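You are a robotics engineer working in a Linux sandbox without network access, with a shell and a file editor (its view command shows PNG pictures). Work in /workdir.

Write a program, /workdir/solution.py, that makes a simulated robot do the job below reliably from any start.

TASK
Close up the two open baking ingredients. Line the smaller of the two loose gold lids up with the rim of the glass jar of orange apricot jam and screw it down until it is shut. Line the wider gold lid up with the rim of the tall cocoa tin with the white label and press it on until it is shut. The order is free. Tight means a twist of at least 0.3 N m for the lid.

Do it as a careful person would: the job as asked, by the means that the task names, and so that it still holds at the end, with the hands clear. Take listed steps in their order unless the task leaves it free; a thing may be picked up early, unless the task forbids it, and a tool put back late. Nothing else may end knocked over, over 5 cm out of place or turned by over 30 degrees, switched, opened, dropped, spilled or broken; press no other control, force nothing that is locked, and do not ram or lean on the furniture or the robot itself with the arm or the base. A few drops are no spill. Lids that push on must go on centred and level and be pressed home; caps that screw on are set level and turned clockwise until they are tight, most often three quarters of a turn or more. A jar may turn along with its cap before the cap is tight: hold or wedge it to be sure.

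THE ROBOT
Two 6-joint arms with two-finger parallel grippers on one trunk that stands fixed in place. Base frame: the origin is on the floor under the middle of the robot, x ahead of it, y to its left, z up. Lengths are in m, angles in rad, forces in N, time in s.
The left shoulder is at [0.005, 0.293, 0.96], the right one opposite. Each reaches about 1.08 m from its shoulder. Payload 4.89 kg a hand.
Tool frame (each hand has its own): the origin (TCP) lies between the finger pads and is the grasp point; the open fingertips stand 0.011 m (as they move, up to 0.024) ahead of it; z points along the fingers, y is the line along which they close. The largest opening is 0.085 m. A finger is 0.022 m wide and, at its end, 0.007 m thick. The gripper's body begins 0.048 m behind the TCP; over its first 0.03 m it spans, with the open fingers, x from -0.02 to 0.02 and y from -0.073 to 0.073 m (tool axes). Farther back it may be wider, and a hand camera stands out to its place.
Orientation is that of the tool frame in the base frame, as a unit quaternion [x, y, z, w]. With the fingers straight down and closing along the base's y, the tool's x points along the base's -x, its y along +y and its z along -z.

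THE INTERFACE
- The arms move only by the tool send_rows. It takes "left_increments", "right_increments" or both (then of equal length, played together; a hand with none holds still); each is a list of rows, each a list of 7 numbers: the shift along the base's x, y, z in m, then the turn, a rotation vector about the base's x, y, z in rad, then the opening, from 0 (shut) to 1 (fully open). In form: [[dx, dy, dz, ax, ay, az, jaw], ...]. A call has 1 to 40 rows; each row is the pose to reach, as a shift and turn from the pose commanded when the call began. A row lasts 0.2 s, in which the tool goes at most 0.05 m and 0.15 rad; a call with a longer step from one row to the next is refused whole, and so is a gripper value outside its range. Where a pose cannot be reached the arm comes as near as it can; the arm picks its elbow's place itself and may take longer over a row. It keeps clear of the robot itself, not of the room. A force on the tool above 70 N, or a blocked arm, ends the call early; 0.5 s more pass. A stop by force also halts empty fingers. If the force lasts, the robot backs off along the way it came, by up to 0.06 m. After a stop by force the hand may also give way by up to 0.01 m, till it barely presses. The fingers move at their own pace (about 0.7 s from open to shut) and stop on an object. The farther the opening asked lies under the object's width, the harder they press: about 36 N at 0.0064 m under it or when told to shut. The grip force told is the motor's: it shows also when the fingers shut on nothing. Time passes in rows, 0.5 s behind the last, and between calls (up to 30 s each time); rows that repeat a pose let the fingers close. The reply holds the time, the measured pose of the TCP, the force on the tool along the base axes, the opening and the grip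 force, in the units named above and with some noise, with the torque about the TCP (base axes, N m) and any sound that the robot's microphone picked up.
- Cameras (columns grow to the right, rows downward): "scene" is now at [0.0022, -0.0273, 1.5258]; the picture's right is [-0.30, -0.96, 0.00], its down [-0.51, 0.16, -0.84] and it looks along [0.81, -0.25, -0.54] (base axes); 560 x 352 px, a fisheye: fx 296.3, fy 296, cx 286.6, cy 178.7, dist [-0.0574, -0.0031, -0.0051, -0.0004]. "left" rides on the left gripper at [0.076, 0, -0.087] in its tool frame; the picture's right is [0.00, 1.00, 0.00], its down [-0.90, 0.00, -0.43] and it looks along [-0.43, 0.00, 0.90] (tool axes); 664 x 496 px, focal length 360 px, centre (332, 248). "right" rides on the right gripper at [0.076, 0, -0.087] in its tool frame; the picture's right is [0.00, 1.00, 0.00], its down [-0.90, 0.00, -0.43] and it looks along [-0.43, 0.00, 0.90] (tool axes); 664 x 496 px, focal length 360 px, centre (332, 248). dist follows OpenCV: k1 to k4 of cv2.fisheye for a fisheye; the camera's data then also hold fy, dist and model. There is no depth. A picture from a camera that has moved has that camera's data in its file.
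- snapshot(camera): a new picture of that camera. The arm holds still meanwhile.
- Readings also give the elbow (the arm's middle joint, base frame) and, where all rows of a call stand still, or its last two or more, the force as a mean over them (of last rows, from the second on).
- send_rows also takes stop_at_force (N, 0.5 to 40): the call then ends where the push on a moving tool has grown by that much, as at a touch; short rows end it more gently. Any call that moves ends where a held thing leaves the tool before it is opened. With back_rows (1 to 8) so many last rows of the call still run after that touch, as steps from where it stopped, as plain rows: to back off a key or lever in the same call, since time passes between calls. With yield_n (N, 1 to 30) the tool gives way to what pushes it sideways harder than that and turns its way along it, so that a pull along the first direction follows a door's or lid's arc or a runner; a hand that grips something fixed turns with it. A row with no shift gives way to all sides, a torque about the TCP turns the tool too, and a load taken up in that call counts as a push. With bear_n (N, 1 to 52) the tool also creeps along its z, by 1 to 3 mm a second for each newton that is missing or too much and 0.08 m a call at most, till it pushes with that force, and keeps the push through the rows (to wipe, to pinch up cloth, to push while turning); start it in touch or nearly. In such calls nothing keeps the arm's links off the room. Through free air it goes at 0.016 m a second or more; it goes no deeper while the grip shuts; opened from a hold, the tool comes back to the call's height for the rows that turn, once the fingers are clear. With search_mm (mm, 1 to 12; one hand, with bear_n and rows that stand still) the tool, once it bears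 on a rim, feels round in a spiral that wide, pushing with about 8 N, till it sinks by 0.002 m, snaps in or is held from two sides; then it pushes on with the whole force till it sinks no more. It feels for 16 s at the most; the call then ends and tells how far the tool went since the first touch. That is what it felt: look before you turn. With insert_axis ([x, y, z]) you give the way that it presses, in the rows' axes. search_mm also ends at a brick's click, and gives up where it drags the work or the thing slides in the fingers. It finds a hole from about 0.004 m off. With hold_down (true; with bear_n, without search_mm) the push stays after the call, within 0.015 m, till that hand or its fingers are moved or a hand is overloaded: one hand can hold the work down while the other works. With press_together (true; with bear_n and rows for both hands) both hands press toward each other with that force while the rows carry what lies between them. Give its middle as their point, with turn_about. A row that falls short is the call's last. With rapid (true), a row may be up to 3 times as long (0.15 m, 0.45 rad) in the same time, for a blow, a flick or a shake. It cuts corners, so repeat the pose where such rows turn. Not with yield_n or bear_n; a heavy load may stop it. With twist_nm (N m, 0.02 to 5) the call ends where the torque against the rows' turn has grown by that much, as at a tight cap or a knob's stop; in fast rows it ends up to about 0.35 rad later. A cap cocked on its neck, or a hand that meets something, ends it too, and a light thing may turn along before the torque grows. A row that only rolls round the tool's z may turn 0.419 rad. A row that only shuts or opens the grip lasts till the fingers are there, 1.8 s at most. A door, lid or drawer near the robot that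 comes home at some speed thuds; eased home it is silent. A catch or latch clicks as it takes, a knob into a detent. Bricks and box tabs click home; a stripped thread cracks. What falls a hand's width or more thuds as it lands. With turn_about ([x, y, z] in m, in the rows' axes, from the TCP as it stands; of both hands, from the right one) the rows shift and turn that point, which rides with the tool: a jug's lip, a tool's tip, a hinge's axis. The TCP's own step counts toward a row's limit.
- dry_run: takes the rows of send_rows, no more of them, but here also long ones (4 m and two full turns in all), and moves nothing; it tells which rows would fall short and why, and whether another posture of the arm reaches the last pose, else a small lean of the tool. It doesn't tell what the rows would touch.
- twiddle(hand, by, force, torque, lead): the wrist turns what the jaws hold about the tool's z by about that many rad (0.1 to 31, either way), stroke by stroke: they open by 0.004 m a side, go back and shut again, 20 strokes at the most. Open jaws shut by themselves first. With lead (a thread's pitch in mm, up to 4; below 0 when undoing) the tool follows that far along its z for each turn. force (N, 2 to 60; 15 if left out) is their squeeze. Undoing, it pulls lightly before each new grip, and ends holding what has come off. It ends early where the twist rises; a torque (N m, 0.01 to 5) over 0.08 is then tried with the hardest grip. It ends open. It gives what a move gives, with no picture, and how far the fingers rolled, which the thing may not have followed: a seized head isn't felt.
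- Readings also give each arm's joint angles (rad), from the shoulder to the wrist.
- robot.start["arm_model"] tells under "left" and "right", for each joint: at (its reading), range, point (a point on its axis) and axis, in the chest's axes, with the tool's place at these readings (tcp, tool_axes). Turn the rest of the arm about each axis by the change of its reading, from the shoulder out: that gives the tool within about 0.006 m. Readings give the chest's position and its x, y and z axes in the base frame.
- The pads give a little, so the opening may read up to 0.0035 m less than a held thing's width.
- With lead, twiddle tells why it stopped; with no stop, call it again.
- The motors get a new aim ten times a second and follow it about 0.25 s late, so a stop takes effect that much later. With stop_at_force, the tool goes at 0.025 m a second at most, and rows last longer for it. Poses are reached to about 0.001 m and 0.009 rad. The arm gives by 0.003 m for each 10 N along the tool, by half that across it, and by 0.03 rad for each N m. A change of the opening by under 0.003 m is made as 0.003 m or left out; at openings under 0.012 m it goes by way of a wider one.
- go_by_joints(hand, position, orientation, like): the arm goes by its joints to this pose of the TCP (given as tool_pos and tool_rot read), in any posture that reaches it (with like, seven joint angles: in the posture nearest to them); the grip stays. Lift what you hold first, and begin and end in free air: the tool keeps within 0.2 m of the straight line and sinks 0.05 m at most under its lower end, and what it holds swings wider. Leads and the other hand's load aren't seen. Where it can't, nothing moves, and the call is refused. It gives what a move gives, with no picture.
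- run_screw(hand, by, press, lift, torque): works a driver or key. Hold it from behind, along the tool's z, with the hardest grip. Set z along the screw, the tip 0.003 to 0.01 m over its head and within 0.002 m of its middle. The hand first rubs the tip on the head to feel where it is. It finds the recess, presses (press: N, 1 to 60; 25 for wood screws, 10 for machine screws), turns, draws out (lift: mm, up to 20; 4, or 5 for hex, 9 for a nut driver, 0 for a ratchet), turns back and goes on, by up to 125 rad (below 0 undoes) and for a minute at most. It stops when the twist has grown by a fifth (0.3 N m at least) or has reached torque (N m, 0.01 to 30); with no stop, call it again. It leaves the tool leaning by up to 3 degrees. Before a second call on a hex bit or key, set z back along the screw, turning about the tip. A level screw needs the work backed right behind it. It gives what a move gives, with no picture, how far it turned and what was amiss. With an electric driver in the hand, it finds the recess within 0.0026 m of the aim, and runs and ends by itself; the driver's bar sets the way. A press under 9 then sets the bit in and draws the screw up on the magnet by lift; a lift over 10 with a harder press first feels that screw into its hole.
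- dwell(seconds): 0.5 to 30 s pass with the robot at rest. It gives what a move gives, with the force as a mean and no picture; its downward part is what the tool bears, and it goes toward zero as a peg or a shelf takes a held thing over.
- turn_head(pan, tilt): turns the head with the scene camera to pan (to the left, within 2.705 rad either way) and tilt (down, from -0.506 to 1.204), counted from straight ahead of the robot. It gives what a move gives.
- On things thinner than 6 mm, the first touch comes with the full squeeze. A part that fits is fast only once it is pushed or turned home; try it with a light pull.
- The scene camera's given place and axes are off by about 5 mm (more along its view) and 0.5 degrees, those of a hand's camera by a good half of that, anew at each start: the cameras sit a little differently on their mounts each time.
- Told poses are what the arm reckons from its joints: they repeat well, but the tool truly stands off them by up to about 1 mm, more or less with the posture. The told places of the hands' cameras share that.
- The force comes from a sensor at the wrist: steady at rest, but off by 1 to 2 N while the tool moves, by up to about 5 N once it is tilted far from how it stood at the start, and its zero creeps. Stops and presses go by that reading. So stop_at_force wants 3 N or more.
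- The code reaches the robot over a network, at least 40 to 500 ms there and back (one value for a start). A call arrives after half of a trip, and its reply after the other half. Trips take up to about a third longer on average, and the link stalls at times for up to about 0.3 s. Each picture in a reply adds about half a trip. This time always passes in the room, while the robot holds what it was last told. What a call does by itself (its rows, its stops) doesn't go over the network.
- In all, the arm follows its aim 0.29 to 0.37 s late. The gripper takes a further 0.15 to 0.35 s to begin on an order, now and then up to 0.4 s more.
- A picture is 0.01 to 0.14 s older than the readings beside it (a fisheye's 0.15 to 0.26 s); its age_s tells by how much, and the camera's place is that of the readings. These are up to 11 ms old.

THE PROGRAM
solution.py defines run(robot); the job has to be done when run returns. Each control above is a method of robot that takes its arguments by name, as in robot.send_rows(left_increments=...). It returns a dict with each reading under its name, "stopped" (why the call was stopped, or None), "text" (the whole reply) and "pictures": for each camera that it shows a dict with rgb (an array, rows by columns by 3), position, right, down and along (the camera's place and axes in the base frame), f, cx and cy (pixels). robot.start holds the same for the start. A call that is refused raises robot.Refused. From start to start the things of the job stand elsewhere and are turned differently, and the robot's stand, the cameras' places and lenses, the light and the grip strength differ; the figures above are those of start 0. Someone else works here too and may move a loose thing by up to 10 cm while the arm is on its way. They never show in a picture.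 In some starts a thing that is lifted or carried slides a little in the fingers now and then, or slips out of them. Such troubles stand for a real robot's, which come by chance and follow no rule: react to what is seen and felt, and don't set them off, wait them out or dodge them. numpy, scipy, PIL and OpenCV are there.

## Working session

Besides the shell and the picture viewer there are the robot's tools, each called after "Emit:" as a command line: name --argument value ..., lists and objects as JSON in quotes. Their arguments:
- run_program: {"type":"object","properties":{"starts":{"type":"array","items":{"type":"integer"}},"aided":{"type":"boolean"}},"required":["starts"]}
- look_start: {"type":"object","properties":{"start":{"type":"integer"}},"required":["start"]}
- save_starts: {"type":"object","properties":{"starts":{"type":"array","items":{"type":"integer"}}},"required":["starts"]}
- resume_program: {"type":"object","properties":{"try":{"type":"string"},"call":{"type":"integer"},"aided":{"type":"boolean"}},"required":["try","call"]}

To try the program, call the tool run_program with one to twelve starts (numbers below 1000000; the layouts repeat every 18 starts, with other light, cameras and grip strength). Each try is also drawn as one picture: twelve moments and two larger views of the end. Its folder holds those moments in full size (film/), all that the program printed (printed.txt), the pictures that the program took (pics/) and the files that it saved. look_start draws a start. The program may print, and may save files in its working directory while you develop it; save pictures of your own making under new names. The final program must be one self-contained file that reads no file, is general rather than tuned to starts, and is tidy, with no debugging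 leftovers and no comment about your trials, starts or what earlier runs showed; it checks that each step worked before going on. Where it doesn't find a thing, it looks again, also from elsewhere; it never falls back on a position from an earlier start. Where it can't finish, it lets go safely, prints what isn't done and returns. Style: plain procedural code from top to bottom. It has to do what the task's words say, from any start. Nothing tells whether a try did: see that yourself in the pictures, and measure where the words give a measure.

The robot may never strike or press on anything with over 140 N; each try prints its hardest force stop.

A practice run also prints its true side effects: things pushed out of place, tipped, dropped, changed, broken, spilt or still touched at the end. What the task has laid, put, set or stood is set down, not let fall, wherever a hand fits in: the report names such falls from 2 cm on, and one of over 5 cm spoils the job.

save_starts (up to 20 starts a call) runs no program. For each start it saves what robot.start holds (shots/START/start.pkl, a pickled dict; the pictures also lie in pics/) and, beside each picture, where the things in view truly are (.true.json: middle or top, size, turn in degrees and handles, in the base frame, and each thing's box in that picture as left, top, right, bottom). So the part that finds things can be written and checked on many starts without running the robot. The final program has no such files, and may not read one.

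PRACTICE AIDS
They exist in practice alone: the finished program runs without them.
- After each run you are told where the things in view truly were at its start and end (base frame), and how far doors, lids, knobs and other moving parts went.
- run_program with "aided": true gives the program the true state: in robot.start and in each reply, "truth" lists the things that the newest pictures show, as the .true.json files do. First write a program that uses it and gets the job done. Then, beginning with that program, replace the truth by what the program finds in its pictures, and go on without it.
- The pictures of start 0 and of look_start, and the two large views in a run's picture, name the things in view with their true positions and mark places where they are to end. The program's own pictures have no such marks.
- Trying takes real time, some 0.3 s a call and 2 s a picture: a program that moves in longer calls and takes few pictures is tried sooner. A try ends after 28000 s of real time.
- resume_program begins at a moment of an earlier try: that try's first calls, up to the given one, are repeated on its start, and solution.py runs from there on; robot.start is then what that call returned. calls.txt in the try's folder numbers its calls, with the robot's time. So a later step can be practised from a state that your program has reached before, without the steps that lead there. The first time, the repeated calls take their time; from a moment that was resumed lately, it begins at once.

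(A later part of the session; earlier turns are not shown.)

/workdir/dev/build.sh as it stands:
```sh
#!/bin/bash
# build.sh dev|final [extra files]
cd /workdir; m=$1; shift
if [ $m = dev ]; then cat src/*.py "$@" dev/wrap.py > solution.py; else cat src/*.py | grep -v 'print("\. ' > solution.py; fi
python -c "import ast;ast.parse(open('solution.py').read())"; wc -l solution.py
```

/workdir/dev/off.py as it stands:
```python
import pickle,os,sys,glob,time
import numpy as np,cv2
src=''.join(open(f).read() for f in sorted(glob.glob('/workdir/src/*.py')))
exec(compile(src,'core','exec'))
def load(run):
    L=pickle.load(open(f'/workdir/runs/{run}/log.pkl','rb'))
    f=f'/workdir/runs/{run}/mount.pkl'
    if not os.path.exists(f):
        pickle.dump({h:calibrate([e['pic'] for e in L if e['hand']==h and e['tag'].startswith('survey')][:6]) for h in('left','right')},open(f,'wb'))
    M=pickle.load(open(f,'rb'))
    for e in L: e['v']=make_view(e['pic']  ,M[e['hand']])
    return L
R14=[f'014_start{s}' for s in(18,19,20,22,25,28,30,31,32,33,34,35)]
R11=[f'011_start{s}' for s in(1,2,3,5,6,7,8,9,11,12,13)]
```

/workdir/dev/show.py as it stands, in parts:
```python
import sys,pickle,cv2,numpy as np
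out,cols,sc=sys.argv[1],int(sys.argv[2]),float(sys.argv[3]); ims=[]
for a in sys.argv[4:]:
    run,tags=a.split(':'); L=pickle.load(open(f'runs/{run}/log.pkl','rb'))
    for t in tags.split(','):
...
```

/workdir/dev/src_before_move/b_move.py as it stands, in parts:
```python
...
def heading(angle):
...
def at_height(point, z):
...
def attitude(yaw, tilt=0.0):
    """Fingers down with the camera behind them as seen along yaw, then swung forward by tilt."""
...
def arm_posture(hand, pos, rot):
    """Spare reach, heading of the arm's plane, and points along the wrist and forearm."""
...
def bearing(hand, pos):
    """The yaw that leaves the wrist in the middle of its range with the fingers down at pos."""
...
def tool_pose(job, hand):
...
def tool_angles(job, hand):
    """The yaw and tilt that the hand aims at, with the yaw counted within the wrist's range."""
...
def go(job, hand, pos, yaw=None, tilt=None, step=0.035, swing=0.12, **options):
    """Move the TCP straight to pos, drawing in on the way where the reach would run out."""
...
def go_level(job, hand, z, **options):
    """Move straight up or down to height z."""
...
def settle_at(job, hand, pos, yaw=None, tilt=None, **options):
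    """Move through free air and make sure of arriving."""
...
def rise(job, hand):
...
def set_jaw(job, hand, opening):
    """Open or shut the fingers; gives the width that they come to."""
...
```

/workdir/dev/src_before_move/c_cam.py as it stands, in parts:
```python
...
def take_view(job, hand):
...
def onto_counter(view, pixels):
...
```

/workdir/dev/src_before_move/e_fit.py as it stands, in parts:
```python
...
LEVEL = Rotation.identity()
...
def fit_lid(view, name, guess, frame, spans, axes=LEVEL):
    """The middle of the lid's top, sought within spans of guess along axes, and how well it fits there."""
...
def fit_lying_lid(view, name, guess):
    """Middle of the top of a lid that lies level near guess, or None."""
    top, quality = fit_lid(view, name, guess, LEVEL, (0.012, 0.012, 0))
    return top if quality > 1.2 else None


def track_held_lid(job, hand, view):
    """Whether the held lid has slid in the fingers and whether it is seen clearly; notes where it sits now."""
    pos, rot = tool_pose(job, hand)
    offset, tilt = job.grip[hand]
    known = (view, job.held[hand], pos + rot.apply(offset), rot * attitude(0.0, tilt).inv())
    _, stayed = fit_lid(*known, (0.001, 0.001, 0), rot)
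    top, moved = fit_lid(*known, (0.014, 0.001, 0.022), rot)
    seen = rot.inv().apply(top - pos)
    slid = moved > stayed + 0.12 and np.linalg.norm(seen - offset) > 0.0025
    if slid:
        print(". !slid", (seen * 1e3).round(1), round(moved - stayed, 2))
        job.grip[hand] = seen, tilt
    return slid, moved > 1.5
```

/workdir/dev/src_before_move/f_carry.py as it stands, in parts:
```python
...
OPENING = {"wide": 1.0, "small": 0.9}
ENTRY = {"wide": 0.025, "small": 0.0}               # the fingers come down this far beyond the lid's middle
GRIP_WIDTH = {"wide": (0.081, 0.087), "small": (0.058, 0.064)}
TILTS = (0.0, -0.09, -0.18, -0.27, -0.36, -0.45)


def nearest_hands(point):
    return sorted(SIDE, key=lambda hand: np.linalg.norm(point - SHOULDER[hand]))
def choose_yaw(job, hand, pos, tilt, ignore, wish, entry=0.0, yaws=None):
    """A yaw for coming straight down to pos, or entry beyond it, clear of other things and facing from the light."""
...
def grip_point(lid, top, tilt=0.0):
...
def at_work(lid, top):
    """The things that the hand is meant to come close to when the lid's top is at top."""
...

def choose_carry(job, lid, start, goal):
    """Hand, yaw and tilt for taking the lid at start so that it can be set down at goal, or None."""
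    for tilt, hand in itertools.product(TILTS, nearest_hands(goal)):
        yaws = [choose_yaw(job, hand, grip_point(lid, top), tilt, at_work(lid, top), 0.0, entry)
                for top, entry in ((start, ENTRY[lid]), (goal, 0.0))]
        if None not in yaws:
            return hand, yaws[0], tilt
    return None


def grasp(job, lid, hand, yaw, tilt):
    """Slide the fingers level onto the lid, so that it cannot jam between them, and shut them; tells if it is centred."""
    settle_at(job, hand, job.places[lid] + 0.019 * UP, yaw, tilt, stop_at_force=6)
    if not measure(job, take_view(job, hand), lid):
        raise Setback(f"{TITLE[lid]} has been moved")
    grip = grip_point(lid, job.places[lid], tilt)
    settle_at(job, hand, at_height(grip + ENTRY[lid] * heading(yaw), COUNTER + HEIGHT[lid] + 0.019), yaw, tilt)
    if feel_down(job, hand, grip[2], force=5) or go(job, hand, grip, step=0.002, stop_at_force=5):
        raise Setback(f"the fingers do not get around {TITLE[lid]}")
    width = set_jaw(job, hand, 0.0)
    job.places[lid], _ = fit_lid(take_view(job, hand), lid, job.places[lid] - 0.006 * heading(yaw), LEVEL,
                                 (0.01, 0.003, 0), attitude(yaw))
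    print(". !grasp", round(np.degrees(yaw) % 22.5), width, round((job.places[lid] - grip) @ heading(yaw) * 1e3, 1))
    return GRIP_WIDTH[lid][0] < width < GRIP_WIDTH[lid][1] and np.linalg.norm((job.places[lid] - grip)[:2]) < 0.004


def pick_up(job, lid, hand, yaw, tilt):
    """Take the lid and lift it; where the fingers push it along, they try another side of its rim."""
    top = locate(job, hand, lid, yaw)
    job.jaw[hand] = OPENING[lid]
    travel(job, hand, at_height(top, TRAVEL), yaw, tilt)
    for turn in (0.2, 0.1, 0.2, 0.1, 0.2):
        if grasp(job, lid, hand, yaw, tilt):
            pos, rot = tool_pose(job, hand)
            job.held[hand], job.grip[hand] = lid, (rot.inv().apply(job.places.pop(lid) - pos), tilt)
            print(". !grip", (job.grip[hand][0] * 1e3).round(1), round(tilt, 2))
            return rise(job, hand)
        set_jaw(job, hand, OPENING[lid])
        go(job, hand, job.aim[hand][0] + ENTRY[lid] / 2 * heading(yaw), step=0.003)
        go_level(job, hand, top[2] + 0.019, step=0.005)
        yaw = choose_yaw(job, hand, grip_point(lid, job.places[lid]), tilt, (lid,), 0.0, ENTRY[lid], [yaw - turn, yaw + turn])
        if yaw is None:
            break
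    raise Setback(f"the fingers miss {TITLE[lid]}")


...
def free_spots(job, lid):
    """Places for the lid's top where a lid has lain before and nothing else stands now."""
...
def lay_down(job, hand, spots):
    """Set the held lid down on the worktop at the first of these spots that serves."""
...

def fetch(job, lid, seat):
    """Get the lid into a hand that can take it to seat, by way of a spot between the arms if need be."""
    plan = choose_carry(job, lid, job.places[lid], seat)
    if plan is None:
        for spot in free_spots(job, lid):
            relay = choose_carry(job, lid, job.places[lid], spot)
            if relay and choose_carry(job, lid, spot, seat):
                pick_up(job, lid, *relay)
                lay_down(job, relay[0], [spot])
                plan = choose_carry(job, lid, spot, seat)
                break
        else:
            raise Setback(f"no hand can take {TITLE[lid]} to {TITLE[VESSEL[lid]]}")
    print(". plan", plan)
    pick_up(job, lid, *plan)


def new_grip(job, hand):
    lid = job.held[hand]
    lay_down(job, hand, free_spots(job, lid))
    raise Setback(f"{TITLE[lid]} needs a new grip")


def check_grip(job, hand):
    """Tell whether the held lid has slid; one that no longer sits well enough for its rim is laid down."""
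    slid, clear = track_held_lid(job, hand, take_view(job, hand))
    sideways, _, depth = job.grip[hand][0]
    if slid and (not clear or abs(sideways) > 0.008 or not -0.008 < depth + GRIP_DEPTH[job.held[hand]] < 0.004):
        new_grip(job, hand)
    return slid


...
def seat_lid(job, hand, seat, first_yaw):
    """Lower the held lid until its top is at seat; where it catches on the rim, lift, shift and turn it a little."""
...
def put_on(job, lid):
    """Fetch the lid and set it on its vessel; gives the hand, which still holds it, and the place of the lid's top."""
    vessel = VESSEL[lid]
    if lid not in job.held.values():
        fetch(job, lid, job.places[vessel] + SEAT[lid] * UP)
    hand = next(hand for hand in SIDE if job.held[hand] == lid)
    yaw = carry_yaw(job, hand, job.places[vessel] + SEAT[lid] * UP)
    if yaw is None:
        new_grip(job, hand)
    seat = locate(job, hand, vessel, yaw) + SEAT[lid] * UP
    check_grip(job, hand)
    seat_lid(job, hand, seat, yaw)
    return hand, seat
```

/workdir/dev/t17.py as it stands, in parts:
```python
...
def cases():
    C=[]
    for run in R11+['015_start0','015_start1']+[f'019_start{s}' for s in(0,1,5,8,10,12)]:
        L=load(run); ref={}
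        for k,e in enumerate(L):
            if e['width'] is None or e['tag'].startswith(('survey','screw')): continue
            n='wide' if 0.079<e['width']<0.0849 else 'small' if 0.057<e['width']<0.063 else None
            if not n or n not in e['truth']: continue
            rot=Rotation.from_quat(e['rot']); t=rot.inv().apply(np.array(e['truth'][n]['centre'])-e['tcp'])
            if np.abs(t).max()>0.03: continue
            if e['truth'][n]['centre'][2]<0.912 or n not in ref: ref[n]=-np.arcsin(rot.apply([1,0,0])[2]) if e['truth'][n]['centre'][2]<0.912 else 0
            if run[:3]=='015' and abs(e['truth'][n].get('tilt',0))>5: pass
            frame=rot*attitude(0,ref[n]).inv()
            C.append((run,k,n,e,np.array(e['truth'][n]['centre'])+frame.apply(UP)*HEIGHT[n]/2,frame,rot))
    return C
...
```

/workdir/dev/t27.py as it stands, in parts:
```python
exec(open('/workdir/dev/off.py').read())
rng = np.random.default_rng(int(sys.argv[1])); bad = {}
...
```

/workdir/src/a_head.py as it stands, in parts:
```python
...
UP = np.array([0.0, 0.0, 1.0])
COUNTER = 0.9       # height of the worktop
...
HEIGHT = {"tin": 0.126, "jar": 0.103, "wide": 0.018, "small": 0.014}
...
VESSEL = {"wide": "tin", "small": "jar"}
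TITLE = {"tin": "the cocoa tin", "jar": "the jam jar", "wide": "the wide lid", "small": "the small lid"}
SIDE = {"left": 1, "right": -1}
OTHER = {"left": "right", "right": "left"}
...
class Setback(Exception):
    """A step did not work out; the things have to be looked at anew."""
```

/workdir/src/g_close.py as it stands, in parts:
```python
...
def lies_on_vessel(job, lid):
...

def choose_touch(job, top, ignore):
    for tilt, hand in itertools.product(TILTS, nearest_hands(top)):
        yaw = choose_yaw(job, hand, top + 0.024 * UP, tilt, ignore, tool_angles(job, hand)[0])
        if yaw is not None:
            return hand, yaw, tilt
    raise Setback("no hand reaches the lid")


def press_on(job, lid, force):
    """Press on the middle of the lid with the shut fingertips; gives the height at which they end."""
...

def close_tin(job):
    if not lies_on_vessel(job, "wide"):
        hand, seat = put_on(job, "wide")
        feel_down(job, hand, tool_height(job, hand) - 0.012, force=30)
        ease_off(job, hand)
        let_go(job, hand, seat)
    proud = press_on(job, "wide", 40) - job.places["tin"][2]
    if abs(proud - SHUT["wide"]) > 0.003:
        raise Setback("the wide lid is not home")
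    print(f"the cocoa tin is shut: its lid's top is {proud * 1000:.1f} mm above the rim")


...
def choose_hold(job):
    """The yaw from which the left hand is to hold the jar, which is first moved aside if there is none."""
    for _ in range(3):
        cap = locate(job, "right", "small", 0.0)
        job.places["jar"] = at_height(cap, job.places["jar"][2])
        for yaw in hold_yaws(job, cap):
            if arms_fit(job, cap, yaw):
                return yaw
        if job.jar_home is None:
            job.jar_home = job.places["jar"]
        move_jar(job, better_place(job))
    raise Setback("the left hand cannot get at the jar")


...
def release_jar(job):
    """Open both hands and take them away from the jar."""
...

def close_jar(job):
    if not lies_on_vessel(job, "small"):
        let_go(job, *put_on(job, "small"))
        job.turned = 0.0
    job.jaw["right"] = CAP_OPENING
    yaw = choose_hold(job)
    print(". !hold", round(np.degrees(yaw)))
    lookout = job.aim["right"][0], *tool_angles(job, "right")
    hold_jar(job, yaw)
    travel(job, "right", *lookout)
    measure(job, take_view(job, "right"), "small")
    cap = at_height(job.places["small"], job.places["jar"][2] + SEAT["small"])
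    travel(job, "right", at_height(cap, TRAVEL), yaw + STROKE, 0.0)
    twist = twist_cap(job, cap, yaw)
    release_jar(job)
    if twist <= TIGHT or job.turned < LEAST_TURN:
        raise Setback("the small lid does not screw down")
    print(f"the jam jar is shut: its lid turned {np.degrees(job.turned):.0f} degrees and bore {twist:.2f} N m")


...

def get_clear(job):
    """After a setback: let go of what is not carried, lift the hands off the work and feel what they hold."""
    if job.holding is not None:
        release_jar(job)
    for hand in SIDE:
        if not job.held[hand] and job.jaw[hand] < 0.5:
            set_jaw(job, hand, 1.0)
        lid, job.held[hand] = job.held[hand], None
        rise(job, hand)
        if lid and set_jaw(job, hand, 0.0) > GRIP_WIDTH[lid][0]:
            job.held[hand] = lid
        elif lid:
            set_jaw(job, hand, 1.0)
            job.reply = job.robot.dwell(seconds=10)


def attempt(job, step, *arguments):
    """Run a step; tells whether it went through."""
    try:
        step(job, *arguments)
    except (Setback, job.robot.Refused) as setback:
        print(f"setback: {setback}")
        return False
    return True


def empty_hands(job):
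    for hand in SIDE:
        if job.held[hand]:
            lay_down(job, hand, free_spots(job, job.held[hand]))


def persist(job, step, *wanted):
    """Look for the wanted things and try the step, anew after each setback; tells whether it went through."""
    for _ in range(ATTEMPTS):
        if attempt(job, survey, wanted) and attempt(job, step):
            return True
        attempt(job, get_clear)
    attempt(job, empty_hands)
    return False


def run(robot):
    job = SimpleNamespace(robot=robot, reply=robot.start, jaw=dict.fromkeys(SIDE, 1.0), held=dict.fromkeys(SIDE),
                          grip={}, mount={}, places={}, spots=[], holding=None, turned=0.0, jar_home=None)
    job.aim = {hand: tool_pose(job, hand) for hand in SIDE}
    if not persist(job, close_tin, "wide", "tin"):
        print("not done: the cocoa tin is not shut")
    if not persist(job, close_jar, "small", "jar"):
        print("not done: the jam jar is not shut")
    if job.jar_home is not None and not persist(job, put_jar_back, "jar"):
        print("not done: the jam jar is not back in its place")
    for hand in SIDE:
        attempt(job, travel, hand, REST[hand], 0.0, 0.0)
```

View /workdir/dev/m.png

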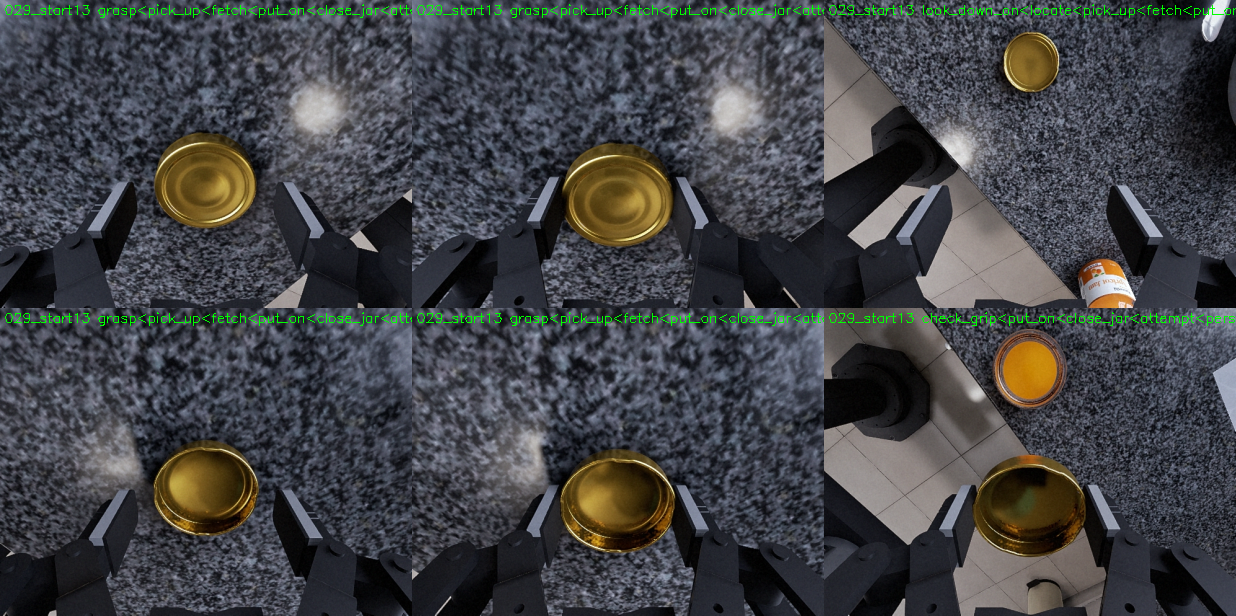

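```bash
cd /workdir; for d in $(grep -l "left the tool" runs/*/log.txt); do grep -H "left the tool" $d | sed -e 's/runs.//' -e 's/.log.txt//' -e 's/, /,/g' -e 's/ F\[.*\] w/ w/' -e 's/the held thing left the tool//' | cut -c1-170 | head -3; done
```

```text
007_start1:grip t 71.5 [0.6199,-0.0389,0.9382] F [-0.1,0.4,0.1] M [-0.04,0.04,0.0] w 0.0 27.0 ['stopped in row 1 (right hand): ; the commanded pose is now the']
007_start1:None t 93.0 [0.6183,-0.039,0.96] F [-0.1,0.3,-0.7] M [-0.05,-0.02,0.0] w 0.0 28.8 ['stopped in row 2 (right hand): ; the commanded pose is now the']
007_start1:None t 112.4 [0.6201,-0.0403,0.9599] F [-0.1,0.5,-1.1] M [-0.08,-0.02,-0.02] w 0.0 29.6 ['stopped in row 2 (right hand): ; the commanded pose is now the']
011_start1:None t 123.0 z 1.0089 F [-0.1,-2.4,8.0] Mz 0.02 w 0.0693 7.8 ['row 1 (right hand): ']
011_start10:None t 46.4 z 0.9593 F [-0.3,-0.6,-0.2] Mz -0.02 w 0.0 17.6 ['row 3 (right hand): ']
011_start10:None t 139.4 z 1.0062 F [-0.2,-0.4,4.5] Mz -0.03 w 0.084 0.3 ['row 1 (right hand): ']
011_start11:None t 131.9 z 1.0443 F [-0.4,0.4,-0.4] Mz 0.0 w 0.0196 0.0 ['row 1 (right hand): ']
011_start12:None t 59.8 z 1.0753 F [-0.1,-0.6,-0.3] Mz -0.01 w 0.0433 1.5 ['row 2 (right hand): ']
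011_start12:None t 82.4 z 0.9592 F [-0.4,0.0,-0.4] Mz -0.03 w 0.0 34.6 ['row 2 (right hand): ']
011_start12:None t 208.7 z 1.0306 F [-0.3,-0.4,2.2] Mz -0.03 w 0.0207 0.4 ['row 1 (right hand): ']
011_start13:None t 131.6 z 1.0306 F [-0.5,0.7,1.0] Mz -0.01 w 0.0204 0.1 ['row 1 (right hand): ']
011_start2:None t 134.7 z 1.0306 F [-0.6,0.6,0.0] Mz 0.01 w 0.0205 0.8 ['row 1 (right hand): ']
011_start3:None t 136.2 z 1.0466 F [0.4,0.6,0.1] Mz 0.0 w 0.0164 0.0 ['row 1 (right hand): ']
011_start5:None t 49.4 z 1.0767 F [0.7,0.0,0.5] Mz 0.0 w 0.0194 2.1 ['row 4 (right hand): ']
011_start5:None t 121.6 z 1.0464 F [0.4,0.7,-0.4] Mz -0.02 w 0.0202 0.2 ['row 1 (right hand): ']
011_start6:None t 125.9 z 1.0475 F [0.3,1.0,-0.7] Mz 0.01 w 0.0205 0.6 ['row 1 (right hand): ']
011_start7:None t 152.5 z 1.0309 F [0.2,-0.7,0.0] Mz 0.0 w 0.0195 0.0 ['row 1 (right hand): ']
011_start8:None t 107.2 z 1.0514 F [0.6,0.2,0.1] Mz -0.02 w 0.0176 0.1 ['row 1 (right hand): ']
011_start9:None t 144.3 z 1.0463 F [-0.4,-0.4,-1.1] Mz 0.0 w 0.0207 0.0 ['row 1 (right hand): ']
015_start10:#296 t671.0 go<travel<pick_up<put_on<close_jar r  p[0.7194,-0.0395,1.0794] w0.0764/0.0 ['stopped in row 4 (right hand): ']
015_start10:setback: the right hand was stopped: stopped in row 4 (right hand): ; the commanded pose is now the measured one
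020_start2:#42 t96.7 go<settle_at<seat_lid<put_on<close_tin r stop_at_force=6 p[0.7295,-0.03,1.06] w0.0701/0.1 ['stopped in row 2 (right hand): ']
029_start13:#190 t387.7 go<go_level<rise<pick_up<fetch<put_on<cl r  p[0.7203,-0.0401,1.0794] w0.0424/1.8 ['heard: thud','stopped in row 10 (right hand): ']
029_start13:#230 t479.5 go<go_level<rise<pick_up<fetch<put_on<cl r  p[0.7541,-0.0087,1.0136] w0.0295/2.1 ['stopped in row 6 (right hand): ']
029_start13:#613 t1177.5 go<settle_at<travel<survey<attempt<persi r  p[0.6803,-0.1598,1.1999] w0.0464/1.4 ['heard: thud','stopped in row 14 (right hand): ']
```

```bash
cd /workdir; python - <<'P'
import glob,re,numpy as np
q={'wide':[], 'small':[]}
for d in sorted(glob.glob('runs/0[12]*')):
    try: L=open(d+'/log.txt').read().split('\n')
    except: continue
    for a,b in zip(L,L[1:]):
        if ' pic' in a and b.startswith('. lid') and ('grasp' in a or 'look_down_on<locate<pick' in a):
            m=re.match(r'\. lid (\w+) \[(.*?)\] (\S+) \[(.*?)\]',b)
            if m: q[m.group(1)].append((float(m.group(3)),d[5:],a.split()[1],a.split()[2][:5],m.group(4)))
for n,v in q.items():
    v.sort(); print(n,len(v),np.percentile([x[0] for x in v],[1,5,10,25,50,90]))
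    for x in v[:22]:
        if '029_start13' not in x[1]: print('  ',*x)
P
```

```text
wide 150 [1.21  1.507 1.6   1.65  1.73  1.94 ]
   1.2 020_start2 pic55 look_ 0.47 0.97 0.11 0.  
   1.21 020_start2 pic29 look_ 0.48 0.98 0.1  0.  
   1.21 020_start2 pic68 look_ 0.5  0.96 0.1  0.  
   1.21 020_start2 pic81 look_ 0.5  0.97 0.1  0.  
   1.21 020_start2 pic94 look_ 0.47 0.97 0.1  0.  
   1.22 020_start2 pic107 look_ 0.49 0.97 0.1  0.  
   1.22 020_start2 pic42 look_ 0.48 0.97 0.1  0.  
   1.48 020_start12 pic12 look_ 0.68 0.94 0.46 0.  
   1.54 022_start38 pic12 look_ 0.73 0.95 0.5  0.  
   1.58 021_start17 pic12 look_ 0.74 0.96 0.51 0.  
   1.58 022_start40 pic13 look_ 0.81 0.95 0.5  0.  
   1.59 021_start16 pic14 grasp 0.93 0.87 0.41 0.12
   1.59 021_start17 pic29 look_ 0.77 0.96 0.51 0.  
   1.59 022_start39 pic12 look_ 0.79 0.96 0.5  0.  
   1.6 021_start5 pic12 look_ 0.87 0.94 0.51 0.  
   1.6 022_start40 pic12 look_ 0.8  0.96 0.52 0.  
   1.61 021_start16 pic13 grasp 0.96 0.9  0.4  0.1 
   1.61 021_start17 pic31 grasp 0.87 0.81 0.44 0.19
   1.61 022_start36 pic12 look_ 0.82 0.97 0.51 0.  
   1.61 022_start41 pic12 look_ 0.83 0.96 0.51 0.  
   1.61 022_start45 pic12 look_ 0.81 0.95 0.53 0.  
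   1.61 022_start47 pic12 look_ 0.79 0.97 0.5  0.  
small 152 [1.4502 1.46   1.48   1.5975 1.685  1.85  ]
   1.46 020_start12 pic31 look_ 0.73 0.93 0.42 0.  
   1.48 021_start5 pic38 grasp 0.79 0.67 0.43 0.26
```

```bash
cd /workdir; python - <<'P'
exec(open('dev/off.py').read())
ims=[]
for run,ks in (('020_start2',(12,29,42,55)),('029_start13',(65,80,95,113))):
    L=load(run); row=[]
    for k in ks:
        e=L[k]; print(run,k,e['tag'][:30],e['truth'].get('wide',{}).get('centre'))
        row.append(cv2.resize(e['pic']['rgb'][15:195,242:422,::-1].copy(),None,fx=1.7,fy=1.7,interpolation=cv2.INTER_CUBIC))
    ims.append(np.hstack(row))
cv2.imwrite('dev/m.png',np.vstack(ims))
P
grep -E "find wide" runs/020_start2/log.txt | head -5; grep -n -B3 -A3 "left the tool" runs/020_start2/log.txt | cut -c1-200
```

```text
020_start2 12 look_down_on<locate<pick_up<fe [0.63, 0.08, 0.909]
020_start2 29 look_down_on<locate<pick_up<fe [0.72, -0.159, 0.909]
020_start2 42 look_down_on<locate<pick_up<fe [0.72, -0.159, 0.909]
020_start2 55 look_down_on<locate<pick_up<fe [0.72, -0.159, 0.909]
029_start13 65 look_down_on<locate<pick_up<fe None
029_start13 80 look_down_on<locate<pick_up<fe None
029_start13 95 look_down_on<locate<pick_up<fe None
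029_start13 113 look_down_on<locate<pick_up<fe None
. find wide 0.018 [0.628 0.081] 0.84
. find wide 0.018 [ 0.718 -0.159] 0.75
. find wide 0.018 [ 0.718 -0.159] 0.75
. find wide 0.018 [ 0.718 -0.159] 0.75
. find wide 0.018 [ 0.718 -0.159] 0.75
51-. lid wide [ 0.2 -0.3  0. ] 1.49 [0.67 0.75 0.48 0.18]
52-. lid wide [-0.7  0.3  1.1] 1.77 [0.74 0.95 0.52 0.18]
53-#41 t94.9 go<settle_at<travel<seat_lid<put_on<clos r  p[0.7294, -0.0301, 1.0803] F[-1.1, 0.2, -0.2] M[-0.04, -0.16, 0.0] w0.0806/38.8 
54:#42 t96.7 go<settle_at<seat_lid<put_on<close_tin r stop_at_force=6 p[0.7295, -0.03, 1.06] F[-0.1, 0.0, -0.1] M[0.02, -0.03, 0.0] w0.0701/0.1 ['stopped in row 2 (right hand): the held thing left the
55-setback: the wide lid slipped out of the fingers
56-#43 t98.6 go<go_level<rise<get_clear r  p[0.7291, -0.0306, 1.0794] F[-1.0, 0.2, -0.5] M[-0.03, -0.14, 0.01] w0.0/33.2 
57-#44 t100.1 set_jaw<get_clear r  p[0.7291, -0.0306, 1.0794] F[-0.8, -0.1, -0.4] M[0.02, -0.12, 0.0] w0.0/32.9 
```

View /workdir/dev/m.png

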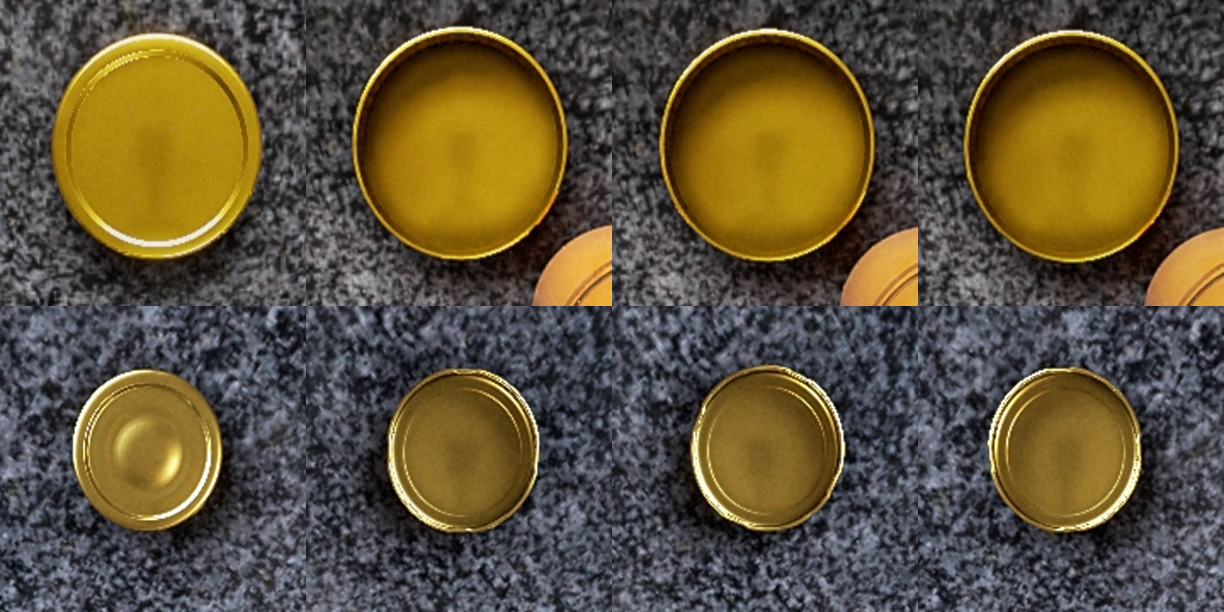

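```bash
cd /workdir; cat > dev/t28.py <<'P'
exec(open('/workdir/dev/off.py').read())
A,B='left','right'
for t0 in (-0.18,-0.45,-0.7):
  for z in (1.24,1.28,1.32):
    row=[]
    for x in (0.55,0.6,0.65,0.7,0.75):
        best=(-1,)
        for y in np.arange(-0.3,0.31,0.05):
            top=np.array([x,y,z])
            for dy in (-0.6,-0.3,0,0.3,0.6):
                ya=bearing(A,top)+dy
                sa,pl,pts=arm_posture(A,top,attitude(ya,np.pi+t0))
                for s,tb in itertools.product((-1,1),(0,-0.27,-0.45)):
                    yb=ya+s*np.pi/2
                    sb,plb,_=arm_posture(B,top+0.03*UP,attitude(yb,tb))
                    if abs(yb-plb)<2.7:
                        best=max(best,(round(min(sa,sb),3),round(y,2),dy,s,tb,round(pts[:,2].min()-0.05,3)))
        row.append(' '.join(str(float(v)) for v in best))
    print(t0,z,' | '.join(row))
P
python dev/t28.py
cat > dev/t29.py <<'P'
exec(open('/workdir/dev/off.py').read())
import io,contextlib
res={}
for run in ['020_start2','029_start13','029_start7','029_start2','029_start51']:
    L=load(run); seen=0
    for e in L:
        if e['tag'].startswith(('look_down_on<locate<pick_up','grasp')) and seen<6:
            seen+=1
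            lid='wide' if (run=='020_start2' or L.index(e)<20) else 'small'
            v=e['v']; g=onto_counter(v,[[332,120]])[0]
            for d in ((0.09,0),(0,0.09),(0,-0.09)):
                with contextlib.redirect_stdout(io.StringIO()):
                    p,q=fit_lid(v,lid,at_height(g+np.r_[d,0],COUNTER+HEIGHT[lid]),LEVEL,(0.012,0.012,0))
                res.setdefault(run,[]).append(round(float(q),2))
    print(run,sorted(res[run]))
P
python - <<'P'
s=open('/workdir/dev/t29.py').read().replace("for e in L:","for k,e in enumerate(L):").replace("L.index(e)","k")
open('/workdir/dev/t29.py','w').write(s)
P
python dev/t29.py
```

```text
-0.18 1.24 0.134 0.05 0.0 -1.0 -0.45 0.93 | 0.103 0.05 0.0 -1.0 -0.45 0.93 | 0.079 0.05 -0.3 -1.0 -0.45 0.931 | 0.035 0.05 0.0 -1.0 -0.45 0.93 | -0.007 0.1 -0.3 -1.0 -0.45 0.931
-0.18 1.28 0.127 -0.0 0.0 -1.0 -0.45 0.97 | 0.088 -0.0 0.0 -1.0 -0.45 0.97 | 0.057 0.05 -0.3 -1.0 -0.45 0.971 | 0.025 0.05 -0.3 -1.0 -0.45 0.971 | -0.012 0.05 -0.3 -1.0 -0.45 0.943
-0.18 1.32 0.096 -0.0 0.0 -1.0 -0.45 1.01 | 0.068 -0.0 0.0 -1.0 -0.45 1.01 | 0.043 -0.0 -0.3 -1.0 -0.45 1.011 | 0.002 -0.0 0.0 -1.0 -0.45 0.989 | -0.034 0.05 -0.3 -1.0 -0.45 0.964
-0.45 1.24 0.166 -0.05 0.0 -1.0 -0.45 0.92 | 0.129 -0.05 0.0 -1.0 -0.45 0.92 | 0.107 -0.0 -0.3 -1.0 -0.45 0.923 | 0.074 -0.0 -0.3 -1.0 -0.45 0.922 | 0.035 -0.0 -0.3 -1.0 -0.45 0.922
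-0.45 1.28 0.147 -0.05 0.0 -1.0 -0.45 0.96 | 0.118 -0.05 0.0 -1.0 -0.45 0.96 | 0.087 -0.05 -0.3 -1.0 -0.45 0.962 | 0.047 -0.0 -0.3 -1.0 -0.45 0.962 | 0.013 -0.0 -0.3 -1.0 -0.45 0.962
-0.45 1.32 0.123 -0.1 0.0 -1.0 -0.45 1.0 | 0.088 -0.1 0.0 -1.0 -0.45 1.0 | 0.069 -0.05 -0.3 -1.0 -0.45 1.002 | 0.037 -0.05 -0.3 -1.0 -0.45 1.002 | 0.001 -0.05 -0.3 -1.0 -0.45 0.986
-0.7 1.24 0.194 -0.1 0.0 -1.0 -0.45 0.928 | 0.158 -0.1 0.0 -1.0 -0.45 0.928 | 0.127 -0.05 -0.3 -1.0 -0.45 0.931 | 0.094 -0.05 -0.3 -1.0 -0.45 0.931 | 0.058 -0.05 -0.3 -1.0 -0.45 0.931
-0.7 1.28 0.164 -0.1 0.0 -1.0 -0.45 0.968 | 0.134 -0.1 0.0 -1.0 -0.45 0.968 | 0.115 -0.1 -0.3 -1.0 -0.45 0.971 | 0.078 -0.1 -0.3 -1.0 -0.45 0.971 | 0.038 -0.1 -0.3 -1.0 -0.45 0.971
-0.7 1.32 0.144 -0.15 0.0 -1.0 -0.45 1.008 | 0.114 -0.15 0.0 -1.0 -0.45 1.008 | 0.085 -0.1 -0.3 -1.0 -0.45 1.011 | 0.053 -0.1 -0.3 -1.0 -0.45 1.011 | 0.02 -0.1 -0.3 -1.0 -0.45 1.011
020_start2 [0.7, 0.72, 0.74, 0.74, 0.75, 0.76, 0.76, 0.76, 0.76, 0.77, 0.81, 0.81, 0.82, 0.82, 0.82, 0.86, 0.87, 0.9]
029_start13 [0.42, 0.42, 0.49, 0.52, 0.54, 0.54, 0.57, 0.6, 0.65, 0.67, 0.68, 0.69, 0.69, 0.7, 0.7, 0.71, 0.71, 0.76]
029_start7 [0.54, 0.57, 0.59, 0.61, 0.72, 0.72, 0.73, 0.74, 0.75, 0.76, 0.81, 0.81, 0.83, 0.83, 0.84, 0.88, 0.93, 0.94]
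029_start2 [0.54, 0.57, 0.58, 0.6, 0.61, 0.74, 0.74, 0.75, 0.75, 0.76, 0.78, 0.79, 0.8, 0.81, 0.82, 0.83, 0.88, 0.91]
029_start51 [0.53, 0.54, 0.56, 0.61, 0.65, 0.67, 0.71, 0.74, 0.76, 0.77, 0.78, 0.81, 0.81, 0.83, 0.83, 0.85, 0.85, 0.88]
```

```bash
cd /workdir; python - <<'P'
p='src/f_carry.py'; s=open(p).read()
g=open('src/g_close.py').read()

# touching moves up beside the other lid handling
a=g.index('def choose_touch'); b=g.index('def close_tin')
touch=g[a:b]; g=g[:a]+g[b:]
s=s.replace('def choose_carry(', touch+'''def lies_top_up(job, lid):
    """Feel whether the lid has its top or its hollow uppermost, and how high a top is."""
    level, top = press_on(job, lid, 5), job.places[lid]
    if level < top[2] - HEIGHT[lid] / 2:
        return False
    if abs(level - top[2]) > 0.003:
        job.places[lid] = at_height(top, level)
    return True


def choose_carry(''')

s=s.replace('''    settle_at(job, hand, job.places[lid] + 0.019 * UP, yaw, tilt, stop_at_force=6)
''','''    hover = job.places[lid] + 0.019 * UP
    settle_at(job, hand, hover, yaw, tilt, stop_at_force=6)
''').replace('at_height(grip + ENTRY[lid] * heading(yaw), COUNTER + HEIGHT[lid] + 0.019)','at_height(grip + ENTRY[lid] * heading(yaw), hover[2])')

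s=s.replace('''def pick_up(''','''def note_grip(job, lid, hand, tilt):
    pos, rot = tool_pose(job, hand)
    job.held[hand], job.grip[hand] = lid, (rot.inv().apply(job.places.pop(lid) - pos), tilt)
    print(". !grip", (job.grip[hand][0] * 1e3).round(1), round(tilt, 2))


def pick_up(''')
s=s.replace('''            pos, rot = tool_pose(job, hand)
            job.held[hand], job.grip[hand] = lid, (rot.inv().apply(job.places.pop(lid) - pos), tilt)
            print(". !grip", (job.grip[hand][0] * 1e3).round(1), round(tilt, 2))
            return rise(job, hand)
''','''            note_grip(job, lid, hand, tilt)
            return rise(job, hand)
''')
s=s.replace('''        yaw = choose_yaw(job, hand, grip_point(lid, job.places[lid]), tilt, (lid,), 0.0, ENTRY[lid], [yaw - turn, yaw + turn])
''','''        yaw = choose_yaw(job, hand, grip_point(lid, job.places[lid]), tilt, at_work(lid, top), 0.0, ENTRY[lid],
                         [yaw - turn, yaw + turn])
''')

a=s.index('def fetch(')
s=s[:a]+'''def take_over(job, lid, giver):
    """Take the lid from above out of the hand that holds it from below, with the fingers crosswise."""
    taker, (pos, rot), across = OTHER[giver], tool_pose(job, giver), tool_angles(job, giver)[0]
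    top, yaw = pos + rot.apply(job.grip[giver][0]) + HEIGHT[lid] * UP, across - SIDE[giver] * np.pi / 2
    go(job, taker, at_height(MEETING[giver] + [0, 0.3 * SIDE[taker], 0], top[2] + 0.04), yaw, LEAN)
    job.jaw[taker] = OPENING[lid]
    settle_at(job, taker, top + 0.04 * UP, yaw, LEAN)
    job.places[lid], _ = fit_lid(take_view(job, taker), lid, top, LEVEL, (0.014, 0.002, 0.016), attitude(across))
    if not grasp(job, lid, taker, yaw, LEAN):
        raise Setback(f"the {taker} hand misses {TITLE[lid]}")
    note_grip(job, lid, taker, LEAN)
    job.held[giver] = None
    set_jaw(job, giver, OPENING[lid])


def part_hands(job, giver):
    """Take the upper hand off the lower one, then swing the lower one back."""
    taker, above = OTHER[giver], MEETING[giver] + 0.05 * UP
    go_level(job, taker, above[2], step=0.003)
    go(job, taker, above + [0, 0.3 * SIDE[taker], 0])
    go(job, giver, MEETING[giver], tilt=np.pi / 2)
    go(job, giver, at_height(MEETING[giver], 1.2), tilt=0.0)


def turn_over(job, lid):
    """Pick up a lid that lies hollow up, swing the hand round under it and pass it to the other hand."""
    top = job.places[lid]
    for giver in nearest_hands(top):
        yaw = choose_yaw(job, giver, grip_point(lid, top), LEAN, at_work(lid, top), 0.0, ENTRY[lid])
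        if yaw is not None:
            pick_up(job, lid, giver, yaw, LEAN)
            go(job, giver, MEETING[giver], bearing(giver, MEETING[giver]), np.pi / 2)
            settle_at(job, giver, MEETING[giver], tilt=np.pi + LEAN)
            take_over(job, lid, giver)
            return part_hands(job, giver)
    raise Setback(f"no hand can turn {TITLE[lid]} over")


'''+s[a:]
s=s.replace('''    plan = choose_carry(job, lid, job.places[lid], seat)
    if plan is None:
        for spot''','''    if not lies_top_up(job, lid):
        return turn_over(job, lid)
    plan = choose_carry(job, lid, job.places[lid], seat)
    if plan is None:
        for spot''')
a=s.index('def new_grip'); b=s.index('def check_grip'); s=s[:a]+s[b:]
s=s.replace('''    """Tell whether the held lid has slid; one that no longer sits well enough for its rim is laid down."""''',
 '''    """Tell whether the held lid has slid, and make sure that it still sits well enough for its rim."""''')
s=s.replace('''        new_grip(job, hand)
    return slid''','''        raise Setback(f"{TITLE[job.held[hand]]} has slid too far in the fingers")
    return slid''')
s=s.replace('''        new_grip(job, hand)
''','''        raise Setback(f"{TITLE[lid]} needs another grip")
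''')
s=s.replace('''    vessel = VESSEL[lid]
    if lid not in job.held''','''    vessel = VESSEL[lid]
    job.seated.discard(lid)
    if lid not in job.held''')
s=s.replace('''    seat_lid(job, hand, seat, yaw)
''','''    seat_lid(job, hand, seat, yaw)
    job.seated.add(lid)
''')
s=s.replace('''TILTS = (0.0, -0.09, -0.18, -0.27, -0.36, -0.45)
''','''TILTS = (0.0, -0.09, -0.18, -0.27, -0.36, -0.45)
LEAN = -0.36                                        # tilt of both hands when one passes a lid to the other
MEETING = {hand: np.array([0.62, -0.04 * side, 1.34]) for hand, side in SIDE.items()}
''')
open(p,'w').write(s)

g=g.replace('''def close_tin(job):
    if not lies_on_vessel(job, "wide"):''','''def is_set(job, lid):
    return lid in job.seated and lies_on_vessel(job, lid)


def close_tin(job):
    if not is_set(job, "wide"):''').replace('''def close_jar(job):
    if not lies_on_vessel(job, "small"):''','''def close_jar(job):
    if not is_set(job, "small"):''')
a=g.index('def get_clear'); b=g.index('def attempt')
g=g[:a]+'''def get_clear(job):
    """After a setback: take the hands off the work and lay down what they still carry."""
    if job.holding is not None:
        release_jar(job)
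    for hand in SIDE:
        if not job.held[hand] and job.jaw[hand] < 0.5:
            set_jaw(job, hand, 1.0)
    for hand in SIDE:
        if tool_angles(job, hand)[1] > 1.2:
            part_hands(job, hand)
    for hand in SIDE:
        rise(job, hand)
        if job.held[hand] and set_jaw(job, hand, 0.0) > 0.008:
            lay_down(job, hand, free_spots(job, job.held[hand]))
        elif job.held[hand]:
            job.held[hand] = None
            set_jaw(job, hand, 1.0)
            job.reply = job.robot.dwell(seconds=10)


'''+g[b:]
a=g.index('def empty_hands'); b=g.index('def persist'); g=g[:a]+g[b:]
g=g.replace('''        attempt(job, get_clear)
    attempt(job, empty_hands)
    return False''','''        for _ in range(3):
            if attempt(job, get_clear):
                break
    return False''')
g=g.replace('spots=[], holding=None,','spots=[], seated=set(), holding=None,').replace(' turned=0.0, jar_home=None)',' turned=0.0,\n                          jar_home=None)')
open('src/g_close.py','w').write(g)
p='src/e_fit.py'; s=open(p).read(); s=s.replace('quality > 1.2 else','quality > 1.08 else'); open(p,'w').write(s)
P
cat > dev/t30.py <<'P'
exec(open('/workdir/dev/off.py').read())
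for A in SIDE:
    B=OTHER[A]; M=MEETING[A]; ya=bearing(A,M); yb=ya-SIDE[A]*np.pi/2
    for t in (1.57,2,2.4,np.pi+LEAN):
        s,pl,p=arm_posture(A,M,attitude(ya,t)); print(A,round(t,2),round(s,3),round(ya-pl,2),(p[p[:,2].argmin()]-0.05*UP).round(3))
    for d in ([0,0,0.01],[0,0,0.06],[0,0.3*SIDE[B],0.06]):
        s,pl,p=arm_posture(B,M+d,attitude(yb,LEAN)); print(B,round(s,3),round(yb-pl,2))
P
python dev/t30.py; grep -n "" runs/029_start13/calls.txt | sed -n 188,197p | cut -c1-120; grep -n "" runs/020_start2/calls.txt | sed -n 41,48p | cut -c1-120
```

```text
left 1.57 0.27 0.0 [0.408 0.076 1.17 ]
left 2 0.251 0.0 [0.471 0.042 1.08 ]
left 2.4 0.18 0.0 [ 0.554 -0.004  1.03 ]
left 2.78 0.087 0.0 [ 0.644 -0.053  1.021]
right 0.05 -2.38
right 0.01 -2.38
right 0.047 -1.82
right 1.57 0.27 0.0 [ 0.408 -0.076  1.17 ]
right 2 0.251 0.0 [ 0.471 -0.042  1.08 ]
right 2.4 0.18 0.0 [0.554 0.004 1.03 ]
right 2.78 0.087 0.0 [0.644 0.053 1.021]
left 0.05 2.38
left 0.01 2.38
left 0.047 1.82
188:188 384.6 s send_rows
189:189 384.8 s snapshot
190:190 387.7 s send_rows
191:191 389.1 s send_rows
192:192 391.3 s send_rows
193:193 401.9 s dwell
194:194 406.7 s send_rows
195:195 410.3 s send_rows
196:196 410.4 s snapshot
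197:197 414.1 s send_rows
41:41 94.9 s send_rows
42:42 96.7 s send_rows
43:43 98.6 s send_rows
44:44 100.1 s send_rows
45:45 102.5 s send_rows
46:46 113.2 s dwell
47:47 118.8 s send_rows
48:48 120.3 s send_rows
```

```bash
cd /workdir; sed -i 's/np.array(\[0.62, -0.04 \* side, 1.34\])/np.array([0.62, -0.09 * side, 1.36])/' src/f_carry.py; python dev/t30.py | head -7; cat > dev/x_jar.py <<'P'


def close_tin(job):
    pass
P
dev/build.sh dev dev/x_jar.py
```

```text
left 1.57 0.231 0.0 [0.415 0.039 1.19 ]
left 2 0.213 0.0 [0.476 0.    1.1  ]
left 2.4 0.143 0.0 [ 0.557 -0.05   1.05 ]
left 2.78 0.051 0.0 [ 0.643 -0.104  1.041]
right 0.051 -2.36
right 0.01 -2.36
right 0.03 -1.79
1130 solution.py
```

Emit:
resume_program --try "029_start13" --call 193

```text
start 13: the program ran to its end; ended at 882 s after 198 calls; force stops 0; side effects: none; picture: runs/030_start13/film.png
truly, at the start (base frame, m): apricot jam jar middle [0.663, -0.336, 0.951], turned 153.0 degrees; cocoa tin middle [0.733, 0.233, 0.963], turned -80.0 degrees
truly, at the end (base frame, m): apricot jam jar middle [0.662, -0.335, 0.951], turned 152.0 degrees; cocoa tin middle [0.733, 0.233, 0.963], turned -81.0 degrees; lid middle [0.662, -0.335, 1.0], turned -153.0 degrees; lid middle [0.733, 0.233, 1.02], turned -84.0 degrees
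truly, parts that move: top drawer slides from 0 (shut) to 475 (open) mm: 0 at the start, 0 to 0 on the way, 0 at the end; second drawer slides from 0 (shut) to 475 (open) mm: 0 at the start, 0 to 0 on the way, 0 at the end; left middle cupboard door turns from 0 (shut) to 108 (open) degrees: 0 at the start, 0 to 0 on the way, 0 at the end; right middle cupboard door turns from 0 (shut) to 108 (open) degrees: 0 at the start, 0 to 0 on the way, 0 at the end
pressed 0.9024; grasp 13 0.0612 0.2; grip [-3.4  0.2  7.8] -0.36; grasp 10 0.0612 -0.3; grip [-2.7  0.3  8. ] -0.36; setback: the small lid needs another grip; pressed 0.9137; grasp 13 0.0607 0.7; grip [-0.7  0.6  5.5] 0.0; seated 0 -1.2 [ 0.1 -0.2]; hold -25; the jam jar is shut: its lid turned 262 degrees and bore 0.52 N m
```

```bash
cd /workdir; grep -E "turn_over|take_over|part_hands|lay_down|^\. lid" runs/030_start13/log.txt | sed -e 's/, /,/g' -e 's/ M\[[^,]*,[^,]*,/ M[/' -e 's/stop_at_force/sf/' -e 's/go<//' | sed -n 10,42p | cut -c1-170; ks=$(grep -E "pic[0-9]+ (take_over|grasp<take)" runs/030_start13/log.txt | sed -e 's/.*pic\([0-9]*\).*/\1/' | paste -sd,); python dev/show.py dev/m.png 3 0.6 030_start13:$ks
```

```text
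#71 pic27 grasp<pick_up<turn_over<fetch<
. lid small [-6.2  0.1  0. ] 1.52 [0.78 0.89 0.31 0.16]
#72 t571.1 go_level<rise<pick_up<turn_over<fetch r  p[0.7554,-0.007,1.0799] F[1.1,0.1,1.2] M[0.04] w0.0604/38.4 
#73 t579.9 turn_over<fetch<put_on<close_jar<atte r  p[0.6197,0.0897,1.3598] F[1.3,0.3,4.8] M[0.14] w0.0604/39.2 
#74 t583.1 settle_at<turn_over<fetch<put_on<clos r  p[0.6201,0.0901,1.3597] F[0.4,0.0,6.1] M[0.16] w0.0604/39.0 
#75 t588.3 take_over<turn_over<fetch<put_on<clos l  p[0.62,0.3899,1.4219] F[-0.5,0.0,0.4] M[0.03] w0.0852/0.0 
#76 t591.1 settle_at<take_over<turn_over<fetch<p l  p[0.6196,0.0899,1.4223] F[-0.6,0.5,1.0] M[0.02] w0.0772/0.0 
#77 pic28 take_over<turn_over<fetch<put_
. lid small [-0.5 -0.8 -1.5] 1.75 [0.92 0.9  0.54 0.15]
#78 t593.5 settle_at<grasp<take_over<turn_over<f l sf=6 p[0.62,0.0896,1.4028] F[-0.4,0.2,1.1] M[0.02] w0.0772/0.2 
#79 pic29 grasp<take_over<turn_over<fetc
. lid small [-0.2 -0.2  0. ] 1.75 [0.89 0.92 0.51 0.17]
#80 t595.0 settle_at<grasp<take_over<turn_over<f l  p[0.6201,0.0896,1.4027] F[-0.3,0.1,0.7] M[0.01] w0.0772/0.0 
#81 t597.2 go_level<feel_down<grasp<take_over<tu l sf=5 p[0.6204,0.0894,1.3929] F[-0.2,0.3,0.9] M[0.02] w0.0772/0.2 
#82 t598.4 grasp<take_over<turn_over<fetch<put_o l sf=5 p[0.6204,0.0894,1.3918] F[-0.1,-0.2,0.8] M[0.02] w0.0772/0.1 
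#83 t601.0 set_jaw<grasp<take_over<turn_over<fetch< l  p[0.6206,0.0897,1.3921] F[0.2,0.5,1.4] M[-0.05] w0.0612/42.3 
#84 pic30 grasp<take_over<turn_over<fetc
. lid small [-5.7 -0.1  0. ] 1.7 [0.79 0.9  0.53 0.16]
#85 t603.1 set_jaw<take_over<turn_over<fetch<put_on r  p[0.6201,0.0901,1.3597] F[0.4,-0.9,6.0] M[0.21] w0.0772/0.0 
#86 t605.3 go_level<part_hands<turn_over<fetch<p l  p[0.6202,0.0896,1.41] F[-0.4,0.0,0.0] M[0.01] w0.0612/43.0 
#87 t608.1 part_hands<turn_over<fetch<put_on<clo l  p[0.6198,0.3902,1.4098] F[-0.4,-0.4,0.8] M[0.04] w0.0607/41.4 
#88 t611.3 part_hands<turn_over<fetch<put_on<clo r  p[0.6203,0.0896,1.3597] F[1.2,0.4,5.3] M[0.1] w0.0772/0.0 
#89 t615.0 part_hands<turn_over<fetch<put_on<clo r  p[0.6196,0.09,1.2002] F[-0.3,0.1,0.7] M[0.01] w0.0772/0.0 
#91 t621.9 settle_at<travel<park<lay_down<get_cl r  p[0.4198,-0.6203,1.2] F[0.5,0.2,0.3] M[0.0] w0.0772/0.0 
#92 t626.1 settle_at<travel<lay_down<get_clear<a l  p[0.7524,-0.0072,1.0801] F[-0.5,0.2,0.4] M[0.04] w0.0604/39.5 
#93 t632.2 go_level<feel_down<lay_down<get_clear l sf=4 p[0.7528,-0.0072,0.9525] F[-0.1,-0.3,0.7] M[0.02] w0.0604/39.1 
#94 t636.5 go_level<feel_down<lay_down<get_clear l sf=4 p[0.7531,-0.0073,0.9227] F[-0.8,-0.5,1.4] M[0.06] w0.0604/38.9 ['stopped in row 18 (left hand): the force on the t
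#95 t638.3 set_jaw<let_lay_down<get_clear<attemp l  p[0.7531,-0.0073,0.9227] F[-0.6,-0.2,1.3] M[0.04] w0.0772/0.1 
#96 t641.5 go_level<let_go<lay_down<get_clear<at l  p[0.7531,-0.0068,0.9524] F[-0.4,-0.1,-0.4] M[0.0] w0.0772/0.0 
#97 t643.9 go_level<rise<let_go<lay_down<get_cle l  p[0.7528,-0.0066,1.0797] F[-0.2,-0.6,-0.1] M[0.0] w0.0772/0.0 
. lid small [2.5 0.3 0. ] 1.68 [0.91 0.97 0.52 0.  ]
. lid small [ 0.1 -0.5  0. ] 1.66 [0.91 0.96 0.52 0.  ]
. lid small [ 0.2 -0.1  0. ] 1.78 [0.97 0.89 0.46 0.21]
```

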